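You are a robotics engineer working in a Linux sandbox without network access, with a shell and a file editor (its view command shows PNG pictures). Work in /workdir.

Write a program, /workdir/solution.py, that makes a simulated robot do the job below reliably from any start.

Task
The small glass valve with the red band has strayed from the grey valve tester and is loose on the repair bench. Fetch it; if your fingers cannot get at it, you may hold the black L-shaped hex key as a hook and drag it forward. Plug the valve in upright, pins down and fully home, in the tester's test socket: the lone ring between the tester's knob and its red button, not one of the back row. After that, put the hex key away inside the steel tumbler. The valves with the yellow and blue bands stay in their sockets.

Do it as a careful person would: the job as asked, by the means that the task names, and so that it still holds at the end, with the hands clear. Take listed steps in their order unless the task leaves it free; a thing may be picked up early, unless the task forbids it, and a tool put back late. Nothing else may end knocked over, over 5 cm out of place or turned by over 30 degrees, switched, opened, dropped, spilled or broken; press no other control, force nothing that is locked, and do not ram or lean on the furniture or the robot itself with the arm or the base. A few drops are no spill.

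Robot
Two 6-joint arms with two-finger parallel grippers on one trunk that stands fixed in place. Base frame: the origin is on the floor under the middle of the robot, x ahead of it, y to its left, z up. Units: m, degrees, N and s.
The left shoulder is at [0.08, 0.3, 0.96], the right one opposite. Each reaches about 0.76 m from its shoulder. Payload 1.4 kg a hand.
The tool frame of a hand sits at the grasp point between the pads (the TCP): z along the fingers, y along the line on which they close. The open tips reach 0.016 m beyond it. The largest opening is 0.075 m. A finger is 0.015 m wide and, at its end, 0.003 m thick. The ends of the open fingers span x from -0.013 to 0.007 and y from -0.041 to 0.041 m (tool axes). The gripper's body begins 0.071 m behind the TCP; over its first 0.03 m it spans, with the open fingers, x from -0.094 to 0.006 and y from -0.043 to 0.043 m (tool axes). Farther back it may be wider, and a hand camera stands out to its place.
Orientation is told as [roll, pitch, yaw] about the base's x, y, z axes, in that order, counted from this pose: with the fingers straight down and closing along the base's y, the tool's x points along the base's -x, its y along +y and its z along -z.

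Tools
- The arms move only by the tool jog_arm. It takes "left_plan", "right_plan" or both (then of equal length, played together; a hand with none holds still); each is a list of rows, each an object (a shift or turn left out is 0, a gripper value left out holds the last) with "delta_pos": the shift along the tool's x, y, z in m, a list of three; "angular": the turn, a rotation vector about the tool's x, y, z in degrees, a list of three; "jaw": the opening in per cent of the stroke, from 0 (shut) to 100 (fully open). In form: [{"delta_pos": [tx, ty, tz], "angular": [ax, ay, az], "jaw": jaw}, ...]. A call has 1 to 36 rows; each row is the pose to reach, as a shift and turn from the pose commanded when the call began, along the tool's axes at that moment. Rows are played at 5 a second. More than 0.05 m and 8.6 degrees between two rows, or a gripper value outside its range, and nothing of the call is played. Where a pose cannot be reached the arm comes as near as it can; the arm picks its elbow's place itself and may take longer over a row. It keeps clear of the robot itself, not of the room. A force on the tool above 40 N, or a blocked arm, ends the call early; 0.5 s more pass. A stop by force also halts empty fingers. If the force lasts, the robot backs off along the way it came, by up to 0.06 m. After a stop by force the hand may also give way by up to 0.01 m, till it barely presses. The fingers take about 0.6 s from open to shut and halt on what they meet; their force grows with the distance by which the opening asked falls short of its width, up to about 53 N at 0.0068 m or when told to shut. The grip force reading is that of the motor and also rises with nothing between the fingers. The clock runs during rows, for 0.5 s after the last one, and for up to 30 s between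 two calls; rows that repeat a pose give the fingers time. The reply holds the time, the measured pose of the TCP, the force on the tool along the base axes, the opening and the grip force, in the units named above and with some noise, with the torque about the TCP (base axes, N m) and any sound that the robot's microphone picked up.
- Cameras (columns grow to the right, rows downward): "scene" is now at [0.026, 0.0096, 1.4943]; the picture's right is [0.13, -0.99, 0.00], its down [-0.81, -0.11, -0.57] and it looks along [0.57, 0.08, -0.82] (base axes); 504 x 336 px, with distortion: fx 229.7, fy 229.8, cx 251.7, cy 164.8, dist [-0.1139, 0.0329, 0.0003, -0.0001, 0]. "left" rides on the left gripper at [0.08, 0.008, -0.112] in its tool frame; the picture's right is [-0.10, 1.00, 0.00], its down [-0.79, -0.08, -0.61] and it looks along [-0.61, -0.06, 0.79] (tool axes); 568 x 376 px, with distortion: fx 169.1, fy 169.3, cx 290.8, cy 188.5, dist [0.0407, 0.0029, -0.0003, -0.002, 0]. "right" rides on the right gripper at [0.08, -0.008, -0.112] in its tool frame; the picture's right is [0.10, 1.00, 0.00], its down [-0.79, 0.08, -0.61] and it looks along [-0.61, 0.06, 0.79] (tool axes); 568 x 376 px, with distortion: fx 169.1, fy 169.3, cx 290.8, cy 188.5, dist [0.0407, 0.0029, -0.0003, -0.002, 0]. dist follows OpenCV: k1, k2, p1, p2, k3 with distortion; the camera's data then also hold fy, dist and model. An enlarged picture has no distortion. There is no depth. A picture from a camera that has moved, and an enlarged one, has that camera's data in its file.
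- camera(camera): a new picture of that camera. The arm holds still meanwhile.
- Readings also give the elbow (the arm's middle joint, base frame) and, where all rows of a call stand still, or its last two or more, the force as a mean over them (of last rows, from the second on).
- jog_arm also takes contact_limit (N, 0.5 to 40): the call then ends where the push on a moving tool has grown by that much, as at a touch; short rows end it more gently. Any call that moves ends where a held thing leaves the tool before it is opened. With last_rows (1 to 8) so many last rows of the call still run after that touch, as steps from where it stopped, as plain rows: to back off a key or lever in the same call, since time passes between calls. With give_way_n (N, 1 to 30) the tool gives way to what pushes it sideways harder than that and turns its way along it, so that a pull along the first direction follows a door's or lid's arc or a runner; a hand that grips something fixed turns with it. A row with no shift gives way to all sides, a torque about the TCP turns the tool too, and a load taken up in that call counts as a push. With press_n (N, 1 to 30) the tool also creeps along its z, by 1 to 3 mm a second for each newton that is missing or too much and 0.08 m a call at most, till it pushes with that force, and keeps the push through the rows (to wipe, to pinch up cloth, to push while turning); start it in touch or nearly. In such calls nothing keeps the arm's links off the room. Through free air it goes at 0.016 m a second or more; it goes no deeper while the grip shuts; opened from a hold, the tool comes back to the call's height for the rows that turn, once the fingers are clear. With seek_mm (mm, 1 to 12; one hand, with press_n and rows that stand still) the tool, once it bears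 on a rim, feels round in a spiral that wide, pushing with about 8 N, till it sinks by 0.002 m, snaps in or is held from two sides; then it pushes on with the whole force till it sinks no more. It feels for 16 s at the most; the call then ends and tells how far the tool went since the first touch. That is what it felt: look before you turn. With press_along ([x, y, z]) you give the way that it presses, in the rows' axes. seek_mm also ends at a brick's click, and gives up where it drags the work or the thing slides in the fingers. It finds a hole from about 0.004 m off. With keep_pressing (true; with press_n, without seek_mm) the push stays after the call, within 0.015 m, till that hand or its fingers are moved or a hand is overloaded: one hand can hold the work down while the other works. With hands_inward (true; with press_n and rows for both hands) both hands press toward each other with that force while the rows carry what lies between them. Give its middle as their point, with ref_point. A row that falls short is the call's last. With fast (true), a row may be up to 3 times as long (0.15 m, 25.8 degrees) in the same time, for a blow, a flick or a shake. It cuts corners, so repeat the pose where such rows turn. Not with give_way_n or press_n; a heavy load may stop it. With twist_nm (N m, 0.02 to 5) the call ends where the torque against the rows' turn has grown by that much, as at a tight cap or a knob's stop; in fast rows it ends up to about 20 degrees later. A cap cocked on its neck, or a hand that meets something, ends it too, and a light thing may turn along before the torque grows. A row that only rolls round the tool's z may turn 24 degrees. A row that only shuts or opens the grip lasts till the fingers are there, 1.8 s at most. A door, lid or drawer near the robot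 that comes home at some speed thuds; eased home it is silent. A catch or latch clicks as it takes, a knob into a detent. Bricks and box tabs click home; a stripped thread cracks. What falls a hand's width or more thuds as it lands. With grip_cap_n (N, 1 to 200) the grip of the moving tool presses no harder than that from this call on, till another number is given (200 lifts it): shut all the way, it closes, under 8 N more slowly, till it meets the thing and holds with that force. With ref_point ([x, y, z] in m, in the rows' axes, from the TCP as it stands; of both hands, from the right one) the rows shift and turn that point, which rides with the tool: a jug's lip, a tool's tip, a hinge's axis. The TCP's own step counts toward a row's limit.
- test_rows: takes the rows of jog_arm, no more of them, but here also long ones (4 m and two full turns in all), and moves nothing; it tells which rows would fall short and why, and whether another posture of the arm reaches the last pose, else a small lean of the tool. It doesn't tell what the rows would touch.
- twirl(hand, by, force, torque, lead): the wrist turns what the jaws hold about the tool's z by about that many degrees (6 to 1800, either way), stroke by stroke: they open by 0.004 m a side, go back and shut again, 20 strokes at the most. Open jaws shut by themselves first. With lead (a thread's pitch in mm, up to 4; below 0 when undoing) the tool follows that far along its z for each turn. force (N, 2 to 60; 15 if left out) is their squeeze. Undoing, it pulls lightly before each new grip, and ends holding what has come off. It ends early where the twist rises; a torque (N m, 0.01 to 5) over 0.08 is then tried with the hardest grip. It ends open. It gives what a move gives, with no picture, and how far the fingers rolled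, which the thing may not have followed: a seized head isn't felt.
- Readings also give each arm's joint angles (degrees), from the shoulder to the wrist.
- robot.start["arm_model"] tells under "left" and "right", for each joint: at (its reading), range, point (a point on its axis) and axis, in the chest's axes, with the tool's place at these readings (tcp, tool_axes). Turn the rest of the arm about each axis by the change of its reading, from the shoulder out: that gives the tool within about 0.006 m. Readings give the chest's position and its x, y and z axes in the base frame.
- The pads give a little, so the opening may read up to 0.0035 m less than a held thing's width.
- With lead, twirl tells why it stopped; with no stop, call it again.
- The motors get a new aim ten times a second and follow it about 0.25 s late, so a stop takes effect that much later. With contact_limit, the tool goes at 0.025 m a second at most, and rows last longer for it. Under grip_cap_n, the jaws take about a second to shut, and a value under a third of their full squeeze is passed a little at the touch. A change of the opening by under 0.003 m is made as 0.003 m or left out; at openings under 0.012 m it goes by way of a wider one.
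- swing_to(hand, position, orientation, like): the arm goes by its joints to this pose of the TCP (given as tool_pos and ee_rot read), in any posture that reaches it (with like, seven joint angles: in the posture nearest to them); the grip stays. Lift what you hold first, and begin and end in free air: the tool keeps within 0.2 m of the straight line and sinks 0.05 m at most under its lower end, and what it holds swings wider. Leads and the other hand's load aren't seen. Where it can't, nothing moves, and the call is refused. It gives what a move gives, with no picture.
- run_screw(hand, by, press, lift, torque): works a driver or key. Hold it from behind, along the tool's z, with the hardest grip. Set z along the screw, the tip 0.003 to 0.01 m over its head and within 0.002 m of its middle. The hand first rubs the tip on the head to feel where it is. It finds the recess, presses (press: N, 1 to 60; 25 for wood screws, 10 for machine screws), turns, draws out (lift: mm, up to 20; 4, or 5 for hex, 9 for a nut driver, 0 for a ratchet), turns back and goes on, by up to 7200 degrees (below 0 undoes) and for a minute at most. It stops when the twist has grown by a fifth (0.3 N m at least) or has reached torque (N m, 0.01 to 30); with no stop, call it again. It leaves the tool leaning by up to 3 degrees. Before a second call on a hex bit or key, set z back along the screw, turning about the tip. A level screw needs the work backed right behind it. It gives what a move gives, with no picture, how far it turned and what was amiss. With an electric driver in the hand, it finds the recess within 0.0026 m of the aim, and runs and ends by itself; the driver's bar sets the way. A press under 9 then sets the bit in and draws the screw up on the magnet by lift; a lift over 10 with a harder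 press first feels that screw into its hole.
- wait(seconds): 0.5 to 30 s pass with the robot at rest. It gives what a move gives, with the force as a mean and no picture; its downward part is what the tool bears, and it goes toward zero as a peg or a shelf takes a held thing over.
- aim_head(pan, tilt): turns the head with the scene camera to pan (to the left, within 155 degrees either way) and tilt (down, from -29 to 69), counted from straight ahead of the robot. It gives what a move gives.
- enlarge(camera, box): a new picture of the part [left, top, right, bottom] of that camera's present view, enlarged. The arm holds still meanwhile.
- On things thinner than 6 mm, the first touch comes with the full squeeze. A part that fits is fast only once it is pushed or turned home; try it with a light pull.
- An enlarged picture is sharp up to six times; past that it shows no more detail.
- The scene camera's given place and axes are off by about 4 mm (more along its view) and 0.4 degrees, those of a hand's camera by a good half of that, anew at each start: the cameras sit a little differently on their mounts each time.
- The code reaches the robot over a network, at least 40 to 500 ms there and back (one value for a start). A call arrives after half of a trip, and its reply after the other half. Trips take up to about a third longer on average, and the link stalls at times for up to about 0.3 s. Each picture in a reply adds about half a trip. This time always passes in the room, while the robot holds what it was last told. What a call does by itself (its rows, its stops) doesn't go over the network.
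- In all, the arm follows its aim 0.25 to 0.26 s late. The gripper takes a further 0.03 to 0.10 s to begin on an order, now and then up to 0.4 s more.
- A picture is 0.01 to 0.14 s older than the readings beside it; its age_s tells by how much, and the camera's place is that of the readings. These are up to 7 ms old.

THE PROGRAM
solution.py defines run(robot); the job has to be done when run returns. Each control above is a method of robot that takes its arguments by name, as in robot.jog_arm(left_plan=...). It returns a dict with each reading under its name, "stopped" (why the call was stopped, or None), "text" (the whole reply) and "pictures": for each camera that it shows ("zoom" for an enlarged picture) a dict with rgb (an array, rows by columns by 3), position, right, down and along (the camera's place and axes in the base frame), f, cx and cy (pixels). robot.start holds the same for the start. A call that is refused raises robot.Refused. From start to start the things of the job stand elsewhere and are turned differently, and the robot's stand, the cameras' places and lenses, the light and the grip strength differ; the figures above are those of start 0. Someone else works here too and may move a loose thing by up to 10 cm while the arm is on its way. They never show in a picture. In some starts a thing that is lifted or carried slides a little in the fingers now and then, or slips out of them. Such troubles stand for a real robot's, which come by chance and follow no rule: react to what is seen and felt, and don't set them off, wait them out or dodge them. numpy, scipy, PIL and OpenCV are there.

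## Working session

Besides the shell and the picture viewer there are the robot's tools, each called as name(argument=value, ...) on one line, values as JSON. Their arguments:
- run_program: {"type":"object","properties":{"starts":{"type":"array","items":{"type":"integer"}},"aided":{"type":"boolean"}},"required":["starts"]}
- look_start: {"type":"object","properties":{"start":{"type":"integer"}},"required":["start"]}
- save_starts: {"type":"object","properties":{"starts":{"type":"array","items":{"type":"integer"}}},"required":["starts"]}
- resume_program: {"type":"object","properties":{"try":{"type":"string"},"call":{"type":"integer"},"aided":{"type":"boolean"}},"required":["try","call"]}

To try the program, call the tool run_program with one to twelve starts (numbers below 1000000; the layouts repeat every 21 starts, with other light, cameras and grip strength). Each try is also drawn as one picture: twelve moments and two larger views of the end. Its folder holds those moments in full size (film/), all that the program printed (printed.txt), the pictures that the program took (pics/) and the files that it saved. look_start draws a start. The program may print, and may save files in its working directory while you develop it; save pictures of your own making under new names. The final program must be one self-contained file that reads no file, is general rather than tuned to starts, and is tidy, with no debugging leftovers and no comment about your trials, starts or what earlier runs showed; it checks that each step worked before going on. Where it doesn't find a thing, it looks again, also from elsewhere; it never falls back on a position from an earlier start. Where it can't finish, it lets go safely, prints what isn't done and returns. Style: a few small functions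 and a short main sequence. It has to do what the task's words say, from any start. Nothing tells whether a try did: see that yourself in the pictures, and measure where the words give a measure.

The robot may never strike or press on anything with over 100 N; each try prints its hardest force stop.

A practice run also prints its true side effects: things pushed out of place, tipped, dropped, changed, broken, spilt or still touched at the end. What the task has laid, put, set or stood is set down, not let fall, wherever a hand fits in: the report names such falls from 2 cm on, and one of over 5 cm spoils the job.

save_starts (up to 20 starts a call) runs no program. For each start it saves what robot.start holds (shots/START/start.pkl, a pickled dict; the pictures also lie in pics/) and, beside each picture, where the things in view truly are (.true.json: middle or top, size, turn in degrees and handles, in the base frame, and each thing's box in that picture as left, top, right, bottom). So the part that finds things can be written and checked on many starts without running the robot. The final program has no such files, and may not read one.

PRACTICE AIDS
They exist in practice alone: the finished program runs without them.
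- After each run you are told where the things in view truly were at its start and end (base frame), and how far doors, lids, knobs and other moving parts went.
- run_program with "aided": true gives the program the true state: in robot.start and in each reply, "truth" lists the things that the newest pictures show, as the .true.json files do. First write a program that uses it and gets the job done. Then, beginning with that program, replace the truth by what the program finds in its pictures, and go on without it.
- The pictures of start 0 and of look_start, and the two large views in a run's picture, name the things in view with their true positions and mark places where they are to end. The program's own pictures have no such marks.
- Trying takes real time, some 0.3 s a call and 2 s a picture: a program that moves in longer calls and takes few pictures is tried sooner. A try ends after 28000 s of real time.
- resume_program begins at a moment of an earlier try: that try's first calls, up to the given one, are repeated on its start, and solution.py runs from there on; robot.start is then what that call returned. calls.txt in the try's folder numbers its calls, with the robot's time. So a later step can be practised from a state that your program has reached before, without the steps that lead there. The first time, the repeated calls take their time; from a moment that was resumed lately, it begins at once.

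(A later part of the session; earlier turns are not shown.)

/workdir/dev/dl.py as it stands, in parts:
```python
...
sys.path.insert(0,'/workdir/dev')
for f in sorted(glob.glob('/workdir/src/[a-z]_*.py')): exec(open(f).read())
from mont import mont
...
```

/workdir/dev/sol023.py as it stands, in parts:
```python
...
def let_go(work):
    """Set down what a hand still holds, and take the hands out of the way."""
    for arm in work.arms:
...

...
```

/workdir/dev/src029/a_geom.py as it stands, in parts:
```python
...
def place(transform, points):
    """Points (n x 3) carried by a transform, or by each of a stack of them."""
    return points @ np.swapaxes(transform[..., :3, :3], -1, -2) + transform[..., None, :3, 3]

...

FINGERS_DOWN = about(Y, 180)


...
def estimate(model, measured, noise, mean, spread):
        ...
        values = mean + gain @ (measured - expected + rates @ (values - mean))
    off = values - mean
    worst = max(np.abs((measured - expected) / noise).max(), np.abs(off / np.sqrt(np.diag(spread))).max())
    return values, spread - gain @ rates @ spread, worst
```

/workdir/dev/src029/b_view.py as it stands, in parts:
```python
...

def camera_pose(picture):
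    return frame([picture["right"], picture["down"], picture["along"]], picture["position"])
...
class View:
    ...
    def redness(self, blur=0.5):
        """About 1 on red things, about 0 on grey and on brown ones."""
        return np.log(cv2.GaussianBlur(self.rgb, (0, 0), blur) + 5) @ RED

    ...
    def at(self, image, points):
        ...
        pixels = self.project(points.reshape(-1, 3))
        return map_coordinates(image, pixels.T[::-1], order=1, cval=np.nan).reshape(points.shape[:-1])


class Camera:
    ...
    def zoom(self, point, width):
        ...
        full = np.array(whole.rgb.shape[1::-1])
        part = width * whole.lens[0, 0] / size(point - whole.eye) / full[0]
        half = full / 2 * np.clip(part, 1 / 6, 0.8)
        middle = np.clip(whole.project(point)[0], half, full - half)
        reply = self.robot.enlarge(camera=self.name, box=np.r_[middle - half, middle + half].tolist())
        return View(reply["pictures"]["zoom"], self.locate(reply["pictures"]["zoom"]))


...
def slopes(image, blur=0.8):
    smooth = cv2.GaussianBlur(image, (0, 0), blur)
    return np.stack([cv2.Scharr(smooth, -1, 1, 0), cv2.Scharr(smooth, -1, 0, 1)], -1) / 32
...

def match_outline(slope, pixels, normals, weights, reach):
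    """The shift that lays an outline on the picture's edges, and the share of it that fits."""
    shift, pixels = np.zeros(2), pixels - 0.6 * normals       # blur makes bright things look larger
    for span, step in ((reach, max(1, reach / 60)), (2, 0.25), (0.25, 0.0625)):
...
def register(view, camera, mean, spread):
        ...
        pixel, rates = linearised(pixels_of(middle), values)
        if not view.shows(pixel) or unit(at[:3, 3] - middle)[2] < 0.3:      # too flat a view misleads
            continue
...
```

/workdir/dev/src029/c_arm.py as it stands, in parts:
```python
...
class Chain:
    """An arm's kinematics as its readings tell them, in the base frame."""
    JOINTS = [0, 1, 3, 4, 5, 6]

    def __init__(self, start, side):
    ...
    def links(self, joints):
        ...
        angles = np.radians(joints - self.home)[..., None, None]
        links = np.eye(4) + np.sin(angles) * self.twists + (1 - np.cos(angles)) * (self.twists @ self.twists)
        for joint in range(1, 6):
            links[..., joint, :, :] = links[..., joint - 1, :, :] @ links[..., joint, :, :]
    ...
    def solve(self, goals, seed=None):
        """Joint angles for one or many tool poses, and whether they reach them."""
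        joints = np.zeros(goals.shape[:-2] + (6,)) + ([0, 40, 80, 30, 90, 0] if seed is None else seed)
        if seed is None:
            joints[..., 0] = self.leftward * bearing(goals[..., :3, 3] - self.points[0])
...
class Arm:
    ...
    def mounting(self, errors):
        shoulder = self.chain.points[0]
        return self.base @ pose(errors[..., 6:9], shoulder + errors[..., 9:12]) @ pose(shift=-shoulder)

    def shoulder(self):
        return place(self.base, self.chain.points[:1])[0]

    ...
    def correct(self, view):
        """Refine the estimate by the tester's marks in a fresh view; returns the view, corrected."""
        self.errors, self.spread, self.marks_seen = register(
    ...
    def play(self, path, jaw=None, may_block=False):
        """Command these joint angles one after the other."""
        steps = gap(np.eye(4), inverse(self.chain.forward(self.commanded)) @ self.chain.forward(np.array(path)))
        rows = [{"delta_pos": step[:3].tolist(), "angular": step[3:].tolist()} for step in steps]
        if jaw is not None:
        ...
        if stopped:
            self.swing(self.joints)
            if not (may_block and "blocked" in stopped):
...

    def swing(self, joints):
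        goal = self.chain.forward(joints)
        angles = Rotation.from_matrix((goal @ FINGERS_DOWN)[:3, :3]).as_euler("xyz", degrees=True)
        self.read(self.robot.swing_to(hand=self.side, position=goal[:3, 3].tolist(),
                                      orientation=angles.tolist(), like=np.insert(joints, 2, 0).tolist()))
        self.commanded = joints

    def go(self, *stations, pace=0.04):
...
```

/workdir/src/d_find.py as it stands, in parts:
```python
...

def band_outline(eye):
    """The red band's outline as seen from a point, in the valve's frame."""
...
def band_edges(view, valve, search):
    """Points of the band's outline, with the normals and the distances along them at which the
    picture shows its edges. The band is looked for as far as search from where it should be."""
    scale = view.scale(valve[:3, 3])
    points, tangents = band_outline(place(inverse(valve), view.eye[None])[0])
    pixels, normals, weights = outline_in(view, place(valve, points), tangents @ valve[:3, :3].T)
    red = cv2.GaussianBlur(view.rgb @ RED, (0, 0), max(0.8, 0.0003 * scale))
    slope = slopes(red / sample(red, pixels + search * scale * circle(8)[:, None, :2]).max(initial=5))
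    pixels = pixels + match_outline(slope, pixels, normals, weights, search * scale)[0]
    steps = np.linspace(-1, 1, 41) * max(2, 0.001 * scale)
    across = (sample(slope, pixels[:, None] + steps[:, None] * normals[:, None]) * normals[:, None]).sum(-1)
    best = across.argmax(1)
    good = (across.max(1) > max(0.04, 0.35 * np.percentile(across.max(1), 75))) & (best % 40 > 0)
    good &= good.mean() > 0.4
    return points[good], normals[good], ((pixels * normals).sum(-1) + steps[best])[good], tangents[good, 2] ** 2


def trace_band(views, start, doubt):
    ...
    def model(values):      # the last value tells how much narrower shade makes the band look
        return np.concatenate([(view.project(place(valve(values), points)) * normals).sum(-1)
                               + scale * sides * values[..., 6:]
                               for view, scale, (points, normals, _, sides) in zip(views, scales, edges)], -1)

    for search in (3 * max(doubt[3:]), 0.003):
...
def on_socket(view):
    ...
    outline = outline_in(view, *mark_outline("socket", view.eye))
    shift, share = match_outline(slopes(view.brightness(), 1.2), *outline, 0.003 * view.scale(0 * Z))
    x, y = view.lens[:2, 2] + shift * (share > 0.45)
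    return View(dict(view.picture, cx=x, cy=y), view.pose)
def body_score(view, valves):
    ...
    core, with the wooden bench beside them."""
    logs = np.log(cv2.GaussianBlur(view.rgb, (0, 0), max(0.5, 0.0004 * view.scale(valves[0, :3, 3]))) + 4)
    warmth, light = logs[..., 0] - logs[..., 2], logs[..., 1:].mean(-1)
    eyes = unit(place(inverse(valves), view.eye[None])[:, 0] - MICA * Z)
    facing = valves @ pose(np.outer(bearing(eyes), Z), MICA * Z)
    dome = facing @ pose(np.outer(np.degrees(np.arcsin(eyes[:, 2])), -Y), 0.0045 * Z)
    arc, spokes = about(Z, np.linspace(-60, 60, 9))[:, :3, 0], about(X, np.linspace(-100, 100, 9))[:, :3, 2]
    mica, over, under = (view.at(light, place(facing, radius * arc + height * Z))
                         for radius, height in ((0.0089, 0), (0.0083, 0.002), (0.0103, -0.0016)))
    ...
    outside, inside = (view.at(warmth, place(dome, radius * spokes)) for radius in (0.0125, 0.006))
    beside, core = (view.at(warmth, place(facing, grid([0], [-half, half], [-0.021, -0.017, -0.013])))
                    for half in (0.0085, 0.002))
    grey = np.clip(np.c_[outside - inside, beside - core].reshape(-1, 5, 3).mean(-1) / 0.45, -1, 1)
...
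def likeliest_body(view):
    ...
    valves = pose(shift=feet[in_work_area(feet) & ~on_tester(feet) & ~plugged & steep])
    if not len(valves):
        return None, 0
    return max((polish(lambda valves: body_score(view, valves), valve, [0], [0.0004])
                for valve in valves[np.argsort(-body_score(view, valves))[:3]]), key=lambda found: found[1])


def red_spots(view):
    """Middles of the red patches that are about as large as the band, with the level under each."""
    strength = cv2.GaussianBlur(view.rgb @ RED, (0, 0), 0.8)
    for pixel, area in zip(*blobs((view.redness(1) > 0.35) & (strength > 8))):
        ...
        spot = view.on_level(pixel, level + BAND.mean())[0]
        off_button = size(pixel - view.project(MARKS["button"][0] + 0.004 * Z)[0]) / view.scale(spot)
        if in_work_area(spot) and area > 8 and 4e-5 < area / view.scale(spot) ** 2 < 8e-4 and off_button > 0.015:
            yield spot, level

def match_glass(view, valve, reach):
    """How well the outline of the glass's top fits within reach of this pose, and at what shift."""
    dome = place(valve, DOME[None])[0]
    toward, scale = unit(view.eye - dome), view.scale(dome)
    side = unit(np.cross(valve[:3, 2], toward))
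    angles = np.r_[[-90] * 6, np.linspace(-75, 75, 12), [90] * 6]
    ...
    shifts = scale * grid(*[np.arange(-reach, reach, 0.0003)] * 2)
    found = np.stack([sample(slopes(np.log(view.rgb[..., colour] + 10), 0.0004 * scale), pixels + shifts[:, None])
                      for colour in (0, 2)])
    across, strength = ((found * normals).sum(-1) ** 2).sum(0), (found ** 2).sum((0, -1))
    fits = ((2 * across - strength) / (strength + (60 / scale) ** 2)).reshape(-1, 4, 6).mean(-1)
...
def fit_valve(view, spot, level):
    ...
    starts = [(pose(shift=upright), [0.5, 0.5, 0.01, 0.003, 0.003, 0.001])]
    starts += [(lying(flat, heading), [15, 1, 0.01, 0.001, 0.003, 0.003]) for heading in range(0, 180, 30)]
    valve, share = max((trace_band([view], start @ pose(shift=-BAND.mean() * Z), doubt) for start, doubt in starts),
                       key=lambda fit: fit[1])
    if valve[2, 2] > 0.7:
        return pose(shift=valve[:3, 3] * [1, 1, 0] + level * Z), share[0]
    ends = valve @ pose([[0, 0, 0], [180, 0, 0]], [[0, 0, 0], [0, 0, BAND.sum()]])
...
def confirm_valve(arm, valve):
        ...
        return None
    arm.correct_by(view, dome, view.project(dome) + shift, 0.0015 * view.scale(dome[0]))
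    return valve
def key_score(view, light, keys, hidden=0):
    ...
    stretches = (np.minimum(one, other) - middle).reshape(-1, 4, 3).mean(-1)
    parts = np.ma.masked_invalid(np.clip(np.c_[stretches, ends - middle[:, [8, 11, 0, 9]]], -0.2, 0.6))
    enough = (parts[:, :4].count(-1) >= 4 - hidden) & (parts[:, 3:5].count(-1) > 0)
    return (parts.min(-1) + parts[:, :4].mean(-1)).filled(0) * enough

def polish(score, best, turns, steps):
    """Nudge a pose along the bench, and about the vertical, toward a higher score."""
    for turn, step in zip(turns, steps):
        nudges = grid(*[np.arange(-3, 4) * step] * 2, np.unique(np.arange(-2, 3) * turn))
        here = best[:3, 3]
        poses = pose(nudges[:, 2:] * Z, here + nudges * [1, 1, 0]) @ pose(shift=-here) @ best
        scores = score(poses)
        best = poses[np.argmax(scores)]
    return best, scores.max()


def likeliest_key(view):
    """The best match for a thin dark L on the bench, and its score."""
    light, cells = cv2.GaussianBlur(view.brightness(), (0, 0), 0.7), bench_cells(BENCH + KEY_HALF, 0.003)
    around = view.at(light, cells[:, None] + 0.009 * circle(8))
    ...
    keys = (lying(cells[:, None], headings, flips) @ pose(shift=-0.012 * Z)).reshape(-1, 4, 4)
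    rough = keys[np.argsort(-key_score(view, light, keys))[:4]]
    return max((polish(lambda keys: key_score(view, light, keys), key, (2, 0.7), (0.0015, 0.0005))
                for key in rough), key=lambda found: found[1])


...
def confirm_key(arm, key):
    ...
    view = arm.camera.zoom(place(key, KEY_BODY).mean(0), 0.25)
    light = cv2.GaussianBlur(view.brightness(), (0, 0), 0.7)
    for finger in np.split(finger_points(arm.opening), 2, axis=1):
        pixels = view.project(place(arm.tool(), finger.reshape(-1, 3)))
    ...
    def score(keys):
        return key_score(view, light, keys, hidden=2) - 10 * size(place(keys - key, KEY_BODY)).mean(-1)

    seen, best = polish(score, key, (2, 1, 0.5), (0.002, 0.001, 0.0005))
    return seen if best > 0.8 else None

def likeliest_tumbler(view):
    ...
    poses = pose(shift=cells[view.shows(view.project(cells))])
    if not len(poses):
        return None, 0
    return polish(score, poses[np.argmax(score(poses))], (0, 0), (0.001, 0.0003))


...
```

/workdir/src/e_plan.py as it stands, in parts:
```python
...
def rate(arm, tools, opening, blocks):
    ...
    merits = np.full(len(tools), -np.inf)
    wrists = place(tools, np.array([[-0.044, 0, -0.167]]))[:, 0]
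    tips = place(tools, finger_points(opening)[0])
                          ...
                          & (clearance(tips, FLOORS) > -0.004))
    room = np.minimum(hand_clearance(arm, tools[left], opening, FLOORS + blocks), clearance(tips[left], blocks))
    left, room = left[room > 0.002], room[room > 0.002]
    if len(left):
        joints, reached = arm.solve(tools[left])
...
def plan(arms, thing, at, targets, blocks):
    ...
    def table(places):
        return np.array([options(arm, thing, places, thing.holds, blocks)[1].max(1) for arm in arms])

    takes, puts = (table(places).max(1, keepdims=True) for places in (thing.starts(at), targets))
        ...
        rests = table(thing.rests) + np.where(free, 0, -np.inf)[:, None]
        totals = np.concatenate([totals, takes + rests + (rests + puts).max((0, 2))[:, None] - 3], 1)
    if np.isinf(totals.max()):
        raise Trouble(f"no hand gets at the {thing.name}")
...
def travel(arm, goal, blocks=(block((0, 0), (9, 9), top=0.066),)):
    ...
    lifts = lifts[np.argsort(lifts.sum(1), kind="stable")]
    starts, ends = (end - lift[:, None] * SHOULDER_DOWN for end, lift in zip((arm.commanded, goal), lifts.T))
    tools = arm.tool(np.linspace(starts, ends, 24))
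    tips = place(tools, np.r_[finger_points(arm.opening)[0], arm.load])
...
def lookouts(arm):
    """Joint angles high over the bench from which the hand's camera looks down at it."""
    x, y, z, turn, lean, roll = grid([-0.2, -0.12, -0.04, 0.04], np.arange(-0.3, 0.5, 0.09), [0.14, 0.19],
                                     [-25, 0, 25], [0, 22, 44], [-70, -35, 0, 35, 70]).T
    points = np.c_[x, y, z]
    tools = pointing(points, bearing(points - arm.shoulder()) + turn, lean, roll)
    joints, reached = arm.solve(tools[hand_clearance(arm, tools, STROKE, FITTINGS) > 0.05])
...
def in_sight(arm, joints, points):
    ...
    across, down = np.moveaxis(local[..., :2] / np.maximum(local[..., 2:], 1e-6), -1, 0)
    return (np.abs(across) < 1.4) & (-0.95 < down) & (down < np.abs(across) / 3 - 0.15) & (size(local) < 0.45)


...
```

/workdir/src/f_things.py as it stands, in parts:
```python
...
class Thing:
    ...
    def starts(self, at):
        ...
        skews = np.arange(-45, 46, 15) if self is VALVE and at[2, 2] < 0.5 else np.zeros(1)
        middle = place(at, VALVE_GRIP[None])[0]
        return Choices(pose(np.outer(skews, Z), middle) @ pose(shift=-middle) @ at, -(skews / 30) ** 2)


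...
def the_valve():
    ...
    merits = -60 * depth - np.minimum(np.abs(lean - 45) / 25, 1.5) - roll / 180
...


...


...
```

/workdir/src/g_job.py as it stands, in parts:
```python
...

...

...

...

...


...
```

```bash
cd /workdir && python3 - <<'E'
def edit(name,*pairs):
    p='/workdir/src/'+name;s=open(p).read()
    for a,b in pairs:
        assert s.count(a)==1,(name,a,s.count(a))
        s=s.replace(a,b)
    open(p,'w').write(s)
edit('a_geom.py',
('''    """Points (n x 3) carried by a transform, or by each of a stack of them."""
''','''    """A point, or rows of points, carried by a transform or by each of a stack of them."""
    if points.ndim == 1:
        return place(transform, points[None])[..., 0, :]
'''),
('''FINGERS_DOWN = about(Y, 180)
''','''def pivot(point, turn, shift=0):
    """A turn about a point, then a shift."""
    return pose(turn, point + shift) @ pose(shift=-point)


FINGERS_DOWN = about(Y, 180)
'''),
('''    off = values - mean
    worst = max(np.abs((measured - expected) / noise).max(), np.abs(off / np.sqrt(np.diag(spread))).max())
    return values, spread - gain @ rates @ spread, worst
''','''    misfits = np.r_[(measured - expected) / noise, (values - mean) / np.sqrt(np.diag(spread))]
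    return values, spread - gain @ rates @ spread, np.abs(misfits).max()
'''))
edit('b_view.py',
('''def camera_pose(picture):''','''def blurred(image, pixels):
    return cv2.GaussianBlur(image, (0, 0), pixels)


def camera_pose(picture):'''),
("np.log(cv2.GaussianBlur(self.rgb, (0, 0), blur) + 5)","np.log(blurred(self.rgb, blur) + 5)"),
("cv2.GaussianBlur(image, (0, 0), blur)","blurred(image, blur)"),
('''        return map_coordinates(image, pixels.T[::-1], order=1, cval=np.nan).reshape(points.shape[:-1])
''','''        values = map_coordinates(image, pixels.T[::-1], order=1, cval=np.nan)
        return values.reshape(points.shape[:-1])
'''),
('''        part = width * whole.lens[0, 0] / size(point - whole.eye) / full[0]
        half = full / 2 * np.clip(part, 1 / 6, 0.8)
''','''        half = full / 2 * np.clip(width * whole.scale(point) / full[0], 1 / 6, 0.8)
'''),
('''        reply = self.robot.enlarge(camera=self.name, box=np.r_[middle - half, middle + half].tolist())
        return View(reply["pictures"]["zoom"], self.locate(reply["pictures"]["zoom"]))
''','''        box = np.r_[middle - half, middle + half].tolist()
        picture = self.robot.enlarge(camera=self.name, box=box)["pictures"]["zoom"]
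        return View(picture, self.locate(picture))
'''),
("[2] < 0.3:      # too flat a view misleads","[2] < 0.3:  # a flat view misleads"),
("match_outline(slope, pixels, normals, weights, reach):\n","match_outline(slope, pixels, normals, weights, reach):\n"),
("0.6 * normals       # blur","0.6 * normals   # blur"))
edit('c_arm.py',
('''        links = np.eye(4) + np.sin(angles) * self.twists + (1 - np.cos(angles)) * (self.twists @ self.twists)
''','''        twists = self.twists
        links = np.eye(4) + np.sin(angles) * twists + (1 - np.cos(angles)) * (twists @ twists)
'''),
('''        joints = np.zeros(goals.shape[:-2] + (6,)) + ([0, 40, 80, 30, 90, 0] if seed is None else seed)
''','''        joints = np.zeros(goals.shape[:-2] + (6,)) + (self.USUAL if seed is None else seed)
'''),
('''    JOINTS = [0, 1, 3, 4, 5, 6]
''','''    JOINTS = [0, 1, 3, 4, 5, 6]     # the third of the seven readings is that of a fixed joint
    USUAL = [0, 40, 80, 30, 90, 0]
'''),
('''        shoulder = self.chain.points[0]
        return self.base @ pose(errors[..., 6:9], shoulder + errors[..., 9:12]) @ pose(shift=-shoulder)
''','''        return self.base @ pivot(self.chain.points[0], errors[..., 6:9], errors[..., 9:12])
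'''),
("place(self.base, self.chain.points[:1])[0]","place(self.base, self.chain.points[0])"),
("Refine the estimate by the tester's marks in a fresh view; returns the view, corrected.","Refine the estimate by the tester's marks in a fresh view; returns the view anew."),
('''        steps = gap(np.eye(4), inverse(self.chain.forward(self.commanded)) @ self.chain.forward(np.array(path)))
''','''        start, goals = self.chain.forward(self.commanded), self.chain.forward(np.array(path))
        steps = gap(np.eye(4), inverse(start) @ goals)
'''),
('''        goal = self.chain.forward(joints)
        angles = Rotation.from_matrix((goal @ FINGERS_DOWN)[:3, :3]).as_euler("xyz", degrees=True)
        self.read(self.robot.swing_to(hand=self.side, position=goal[:3, 3].tolist(),
                                      orientation=angles.tolist(), like=np.insert(joints, 2, 0).tolist()))
        self.commanded = joints
''','''        goal = self.chain.forward(self.joints)
        angles = Rotation.from_matrix((goal @ FINGERS_DOWN)[:3, :3]).as_euler("xyz", degrees=True)
        reply = self.robot.swing_to(hand=self.side, like=np.insert(self.joints, 2, 0).tolist(),
                                    position=goal[:3, 3].tolist(), orientation=angles.tolist())
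        self.commanded = self.joints
        self.read(reply)
'''),
('''    def swing(self, joints):
''','''    def relax(self):
        """Aim at where the arm is, so that it presses on nothing."""
'''),
("self.swing(self.joints)","self.relax()"))
edit('d_find.py',
("place(inverse(valve), view.eye[None])[0]","place(inverse(valve), view.eye)"),
('''    red = cv2.GaussianBlur(view.rgb @ RED, (0, 0), max(0.8, 0.0003 * scale))
    slope = slopes(red / sample(red, pixels + search * scale * circle(8)[:, None, :2]).max(initial=5))
''','''    red = blurred(view.rgb @ RED, max(0.8, 0.0003 * scale))
    reddest = sample(red, pixels + search * scale * circle(8)[:, None, :2]).max(initial=5)
    slope = slopes(red / reddest)
'''),
('''    across = (sample(slope, pixels[:, None] + steps[:, None] * normals[:, None]) * normals[:, None]).sum(-1)
''','''    found = sample(slope, pixels[:, None] + steps[:, None] * normals[:, None])
    across = (found * normals[:, None]).sum(-1)
'''),
('''    return points[good], normals[good], ((pixels * normals).sum(-1) + steps[best])[good], tangents[good, 2] ** 2
''','''    distances = (pixels * normals).sum(-1) + steps[best]
    return points[good], normals[good], distances[good], tangents[good, 2] ** 2
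'''),
('''    """Points of the band's outline, with the normals and the distances along them at which the
    picture shows its edges. The band is looked for as far as search from where it should be."""''',
'''    """Points of the band's outline, their normals, the distances along these at which the picture
    shows its edges, and which are on its sides. It is looked for as far as search from its pose."""'''),
('''        return np.concatenate([(view.project(place(valve(values), points)) * normals).sum(-1)
                               + scale * sides * values[..., 6:]
                               for view, scale, (points, normals, _, sides) in zip(views, scales, edges)], -1)
''','''        parts = [(view.project(place(valve(values), points)) * normals).sum(-1)
                 + scale * sides * values[..., 6:]
                 for view, scale, (points, normals, _, sides) in zip(views, scales, edges)]
        return np.concatenate(parts, -1)
'''),
('''    shift, share = match_outline(slopes(view.brightness(), 1.2), *outline, 0.003 * view.scale(0 * Z))
''','''    slope = slopes(view.brightness(), 1.2)
    shift, share = match_outline(slope, *outline, 0.003 * view.scale(0 * Z))
'''),
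("np.log(cv2.GaussianBlur(view.rgb, (0, 0), max(0.5, 0.0004 * view.scale(valves[0, :3, 3]))) + 4)","np.log(blurred(view.rgb, max(0.5, 0.0004 * view.scale(valves[0, :3, 3]))) + 4)"),
("place(inverse(valves), view.eye[None])[:, 0]","place(inverse(valves), view.eye)"),
('''    arc, spokes = about(Z, np.linspace(-60, 60, 9))[:, :3, 0], about(X, np.linspace(-100, 100, 9))[:, :3, 2]
''','''    arc = about(Z, np.linspace(-60, 60, 9))[:, :3, 0]
    spokes = about(X, np.linspace(-100, 100, 9))[:, :3, 2]
'''),
("grid([0], [-half, half], [-0.021, -0.017, -0.013])))\n                    for half in (0.0085, 0.002))","grid([0], [-y, y], [-0.021, -0.017, -0.013])))\n                    for y in (0.0085, 0.002))"),
('''    return max((polish(lambda valves: body_score(view, valves), valve, [0], [0.0004])
                for valve in valves[np.argsort(-body_score(view, valves))[:3]]), key=lambda found: found[1])
''','''    return best_match(lambda valves: body_score(view, valves), valves, 3, [0], [0.0004])
'''),
('''    if not len(valves):
        return None, 0
''',''),
("cv2.GaussianBlur(view.rgb @ RED, (0, 0), 0.8)","blurred(view.rgb @ RED, 0.8)"),
('''        off_button = size(pixel - view.project(MARKS["button"][0] + 0.004 * Z)[0]) / view.scale(spot)
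        if in_work_area(spot) and area > 8 and 4e-5 < area / view.scale(spot) ** 2 < 8e-4 and off_button > 0.015:
''','''        scale = view.scale(spot)
        is_button = size(pixel - view.project(MARKS["button"][0] + 0.004 * Z)[0]) < 0.015 * scale
        if in_work_area(spot) and area > 8 and 4e-5 < area / scale ** 2 < 8e-4 and not is_button:
'''),
("place(valve, DOME[None])[0]","place(valve, DOME)"),
('''    found = np.stack([sample(slopes(np.log(view.rgb[..., colour] + 10), 0.0004 * scale), pixels + shifts[:, None])
                      for colour in (0, 2)])
''','''    found = np.stack([sample(slopes(np.log(view.rgb[..., colour] + 10), 0.0004 * scale),
                             pixels + shifts[:, None]) for colour in (0, 2)])
'''),
('''    starts += [(lying(flat, heading), [15, 1, 0.01, 0.001, 0.003, 0.003]) for heading in range(0, 180, 30)]
    valve, share = max((trace_band([view], start @ pose(shift=-BAND.mean() * Z), doubt) for start, doubt in starts),
                       key=lambda fit: fit[1])
''','''    starts += [(lying(flat, heading), [15, 1, 0.01, 0.001, 0.003, 0.003])
               for heading in range(0, 180, 30)]
    valve, share = max((trace_band([view], start @ pose(shift=-BAND.mean() * Z), doubt)
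                        for start, doubt in starts), key=lambda fit: fit[1])
'''),
('''    dome = place(valve, DOME[None])
    view = arm.camera.zoom(dome[0], 0.12)
''','''    dome = place(valve, DOME)
    view = arm.camera.zoom(dome, 0.12)
'''),("view.scale(dome[0])","view.scale(dome)"),
('''    parts = np.ma.masked_invalid(np.clip(np.c_[stretches, ends - middle[:, [8, 11, 0, 9]]], -0.2, 0.6))
''','''    parts = np.ma.masked_invalid(np.c_[stretches, ends - middle[:, [8, 11, 0, 9]]].clip(-0.2, 0.6))
'''),
('''def polish(score, best, turns, steps):
    """Nudge a pose along the bench, and about the vertical, toward a higher score."""
    for turn, step in zip(turns, steps):
        nudges = grid(*[np.arange(-3, 4) * step] * 2, np.unique(np.arange(-2, 3) * turn))
        here = best[:3, 3]
        poses = pose(nudges[:, 2:] * Z, here + nudges * [1, 1, 0]) @ pose(shift=-here) @ best
        scores = score(poses)
        best = poses[np.argmax(scores)]
    return best, scores.max()


''',''),
('''def band_outline(eye):''','''def best_match(score, poses, count, turns, steps):
    """Take so many of the best poses and nudge them, along the bench and about the vertical,
    toward a higher score. Returns the best pose and its score."""
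    if not len(poses):
        return None, 0
    matches = []
    for best in poses[np.argsort(-score(poses))[:count]]:
        for turn, step in zip(turns, steps):
            nudges = grid(*[np.arange(-3, 4) * step] * 2, np.unique(np.arange(-2, 3) * turn))
            nearby = pivot(best[:3, 3], nudges[:, 2:] * Z, nudges * [1, 1, 0]) @ best
            scores = score(nearby)
            best = nearby[np.argmax(scores)]
        matches.append((best, scores.max()))
    return max(matches, key=lambda match: match[1])


def band_outline(eye):'''),
("cv2.GaussianBlur(view.brightness(), (0, 0), 0.7), bench_cells","blurred(view.brightness(), 0.7), bench_cells"),
('''    rough = keys[np.argsort(-key_score(view, light, keys))[:4]]
    return max((polish(lambda keys: key_score(view, light, keys), key, (2, 0.7), (0.0015, 0.0005))
                for key in rough), key=lambda found: found[1])
''','''    return best_match(lambda keys: key_score(view, light, keys), keys, 4, (2, 0.7), (15e-4, 5e-4))
'''),
("light = cv2.GaussianBlur(view.brightness(), (0, 0), 0.7)\n","light = blurred(view.brightness(), 0.7)\n"),
('''        return key_score(view, light, keys, hidden=2) - 10 * size(place(keys - key, KEY_BODY)).mean(-1)

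    seen, best = polish(score, key, (2, 1, 0.5), (0.002, 0.001, 0.0005))
''','''        astray = size(place(keys - key, KEY_BODY)).mean(-1)
        return key_score(view, light, keys, hidden=2) - 10 * astray

    seen, best = best_match(score, key[None], 1, (2, 1, 0.5), (0.002, 0.001, 0.0005))
'''),
('''    if not len(poses):
        return None, 0
    return polish(score, poses[np.argmax(score(poses))], (0, 0), (0.001, 0.0003))
''','''    return best_match(score, poses, 1, (0, 0), (0.001, 0.0003))
'''))
edit('e_plan.py',
("place(tools, np.array([[-0.044, 0, -0.167]]))[:, 0]","place(tools, np.array([-0.044, 0, -0.167]))"),
('''    room = np.minimum(hand_clearance(arm, tools[left], opening, FLOORS + blocks), clearance(tips[left], blocks))
''','''    room = np.minimum(hand_clearance(arm, tools[left], opening, FLOORS + blocks),
                      clearance(tips[left], blocks))
'''),
('''        return np.array([options(arm, thing, places, thing.holds, blocks)[1].max(1) for arm in arms])
''','''        merits = [options(arm, thing, places, thing.holds, blocks)[1] for arm in arms]
        return np.max(merits, axis=2)
'''),
('''        totals = np.concatenate([totals, takes + rests + (rests + puts).max((0, 2))[:, None] - 3], 1)
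''','''        second_goes = (rests + puts).max((0, 2))[:, None] - 3
        totals = np.concatenate([totals, takes + rests + second_goes], 1)
'''),
('''    starts, ends = (end - lift[:, None] * SHOULDER_DOWN for end, lift in zip((arm.commanded, goal), lifts.T))
''','''    starts, ends = arm.commanded - lifts[:, :1] * SHOULDER_DOWN, goal - lifts[:, 1:] * SHOULDER_DOWN
'''),
('''    x, y, z, turn, lean, roll = grid([-0.2, -0.12, -0.04, 0.04], np.arange(-0.3, 0.5, 0.09), [0.14, 0.19],
                                     [-25, 0, 25], [0, 22, 44], [-70, -35, 0, 35, 70]).T
    points = np.c_[x, y, z]
''','''    rows = grid([-0.2, -0.12, -0.04, 0.04], np.arange(-0.3, 0.5, 0.09), [0.14, 0.19],
                [-25, 0, 25], [0, 22, 44], [-70, -35, 0, 35, 70])
    points, (turn, lean, roll) = rows[:, :3], rows[:, 3:].T
'''),
('''    return (np.abs(across) < 1.4) & (-0.95 < down) & (down < np.abs(across) / 3 - 0.15) & (size(local) < 0.45)
''','''    framed = (np.abs(across) < 1.4) & (down > -0.95)
    return framed & (down < np.abs(across) / 3 - 0.15) & (size(local) < 0.45)
'''))
edit('f_things.py',
('''        middle = place(at, VALVE_GRIP[None])[0]
        return Choices(pose(np.outer(skews, Z), middle) @ pose(shift=-middle) @ at, -(skews / 30) ** 2)
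''','''        return Choices(pivot(place(at, VALVE_GRIP), np.outer(skews, Z)) @ at, -(skews / 30) ** 2)
'''),
('''    return Thing("valve", spot_valve, confirm_valve, np.array([0 * Z, 0.066 * Z]), about(Z, np.arange(0, 360, 6)),
                 Choices(holds, merits), roll == 0, Choices(rests, 1.5 * (rests[:, 2, 2] - 1)), 0.055, (0.015, 0.025))
''','''    return Thing("valve", spot_valve, confirm_valve, body=np.array([0 * Z, 0.066 * Z]),
                 spins=about(Z, np.arange(0, 360, 6)), holds=Choices(holds, merits),
                 final=roll == 0, rests=Choices(rests, 1.5 * (rests[:, 2, 2] - 1)),
                 gape=0.055, width=(0.015, 0.025))
'''),
('''    holds = (inverse(lying([0, 0, 0], 0)) @ pose(np.outer(heading, Z), np.c_[along, across, 0 * along])
             @ about(X, flip) @ pose(shift=-KEY_HALF * Z - lowest) @ hands)
''','''    spots = pose(np.outer(heading, Z), np.c_[along, across, 0 * along]) @ about(X, flip)
    holds = inverse(lying([0, 0, 0], 0)) @ spots @ pose(shift=-KEY_HALF * Z - lowest) @ hands
'''),
('''    return Thing("key", spot_key, confirm_key, KEY_BODY, np.eye(4)[None], Choices(holds, merits), along > 0.08,
                 Choices(rests, np.zeros(len(rests))), 0.021, (0.002, 0.008))
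''','''    return Thing("key", spot_key, confirm_key, body=KEY_BODY, spins=np.eye(4)[None],
                 holds=Choices(holds, merits), final=along > KEY_LONG - 0.015,
                 rests=Choices(rests, np.zeros(len(rests))), gape=0.021, width=(0.002, 0.008))
'''))
edit('g_job.py',
("place(rough, 0.05 * X[None])[0]","place(rough, 0.05 * X)"),
('''        tumbler = block(self.tumbler[:2, 3], radius=TUMBLER_RADIUS, top=TUMBLER_RIM, hollow=TUMBLER_BORE)
''','''        tumbler = block(self.tumbler[:2, 3], (0, 0), TUMBLER_RADIUS, TUMBLER_RIM, TUMBLER_BORE)
'''),
('''        travel(arm, arm.reach(best_tool(arm, thing, thing.starts(at), hold, work.blocks())) - 5 * SHOULDER_DOWN)
''','''        tool = best_tool(arm, thing, thing.starts(at), hold, work.blocks())
        travel(arm, arm.reach(tool) - 5 * SHOULDER_DOWN)
'''),
("    arm.swing(arm.joints)\n","    arm.relax()\n"),
('''def stow_key(work):
''','''def stow_key(work):
    work.tumbler = work.find("tumbler", spot_tumbler)
'''),
('''        try:
            return step(work)
        except (Trouble, work.robot.Refused) as trouble:
            print(f"A try went wrong: {trouble}.")
            let_go(work)
''','''        try:
            let_go(work)
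            return step(work)
        except (Trouble, work.robot.Refused) as trouble:
            print(f"A try went wrong: {trouble}.")
    let_go(work)
'''),
("After a mishap, set down what a hand still holds","Set down what a hand still holds"))
E
dev/build.sh dev/x0.py; awk 'length>100{print FILENAME":"FNR": "$0}' src/*.py | cut -c5-; grep -n "GaussianBlur\|polish" src/*.py
cat > dev/same.py <<'E'
# same.py RUN: replays a log with the current src and compares the calls' arguments
exec(open('/workdir/dev/rp.py').read().split("if __name__")[0])
def flat(x):
    if isinstance(x,dict): return [v for k in sorted(x) for v in flat(x[k])]
    if isinstance(x,(list,tuple)): return [v for y in x for v in flat(y)]
    return [x] if isinstance(x,(int,float)) else []
class Same(Replay):
    def __getattr__(s,n):
        g=Replay.__getattr__(s,n)
        def f(**k):
            r=g(**k);a,b=np.array(flat(k)),np.array(flat(s.log[s.i-1][1]))
            if a.shape!=b.shape or np.abs(a-b).max(initial=0)>1e-3: raise End(f'args differ at {s.i} {n}')
            return r
        return f
for g in sys.argv[1:]:
  for d in sorted(glob.glob('/workdir/runs/'+g)):
    R=Same(d);LOUD=False
    try: run(R);builtins.print(d,'same',R.i,len(R.log))
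    except End as e: builtins.print(d,e,len(R.log))
E
python3 dev/same.py 028_start22 028_start39
```

```text
src/b_view.py:7:    return cv2.GaussianBlur(image, (0, 0), pixels)
/workdir/runs/028_start22 args differ at 50 jog_arm 114
/workdir/runs/028_start39 args differ at 50 jog_arm 92
```

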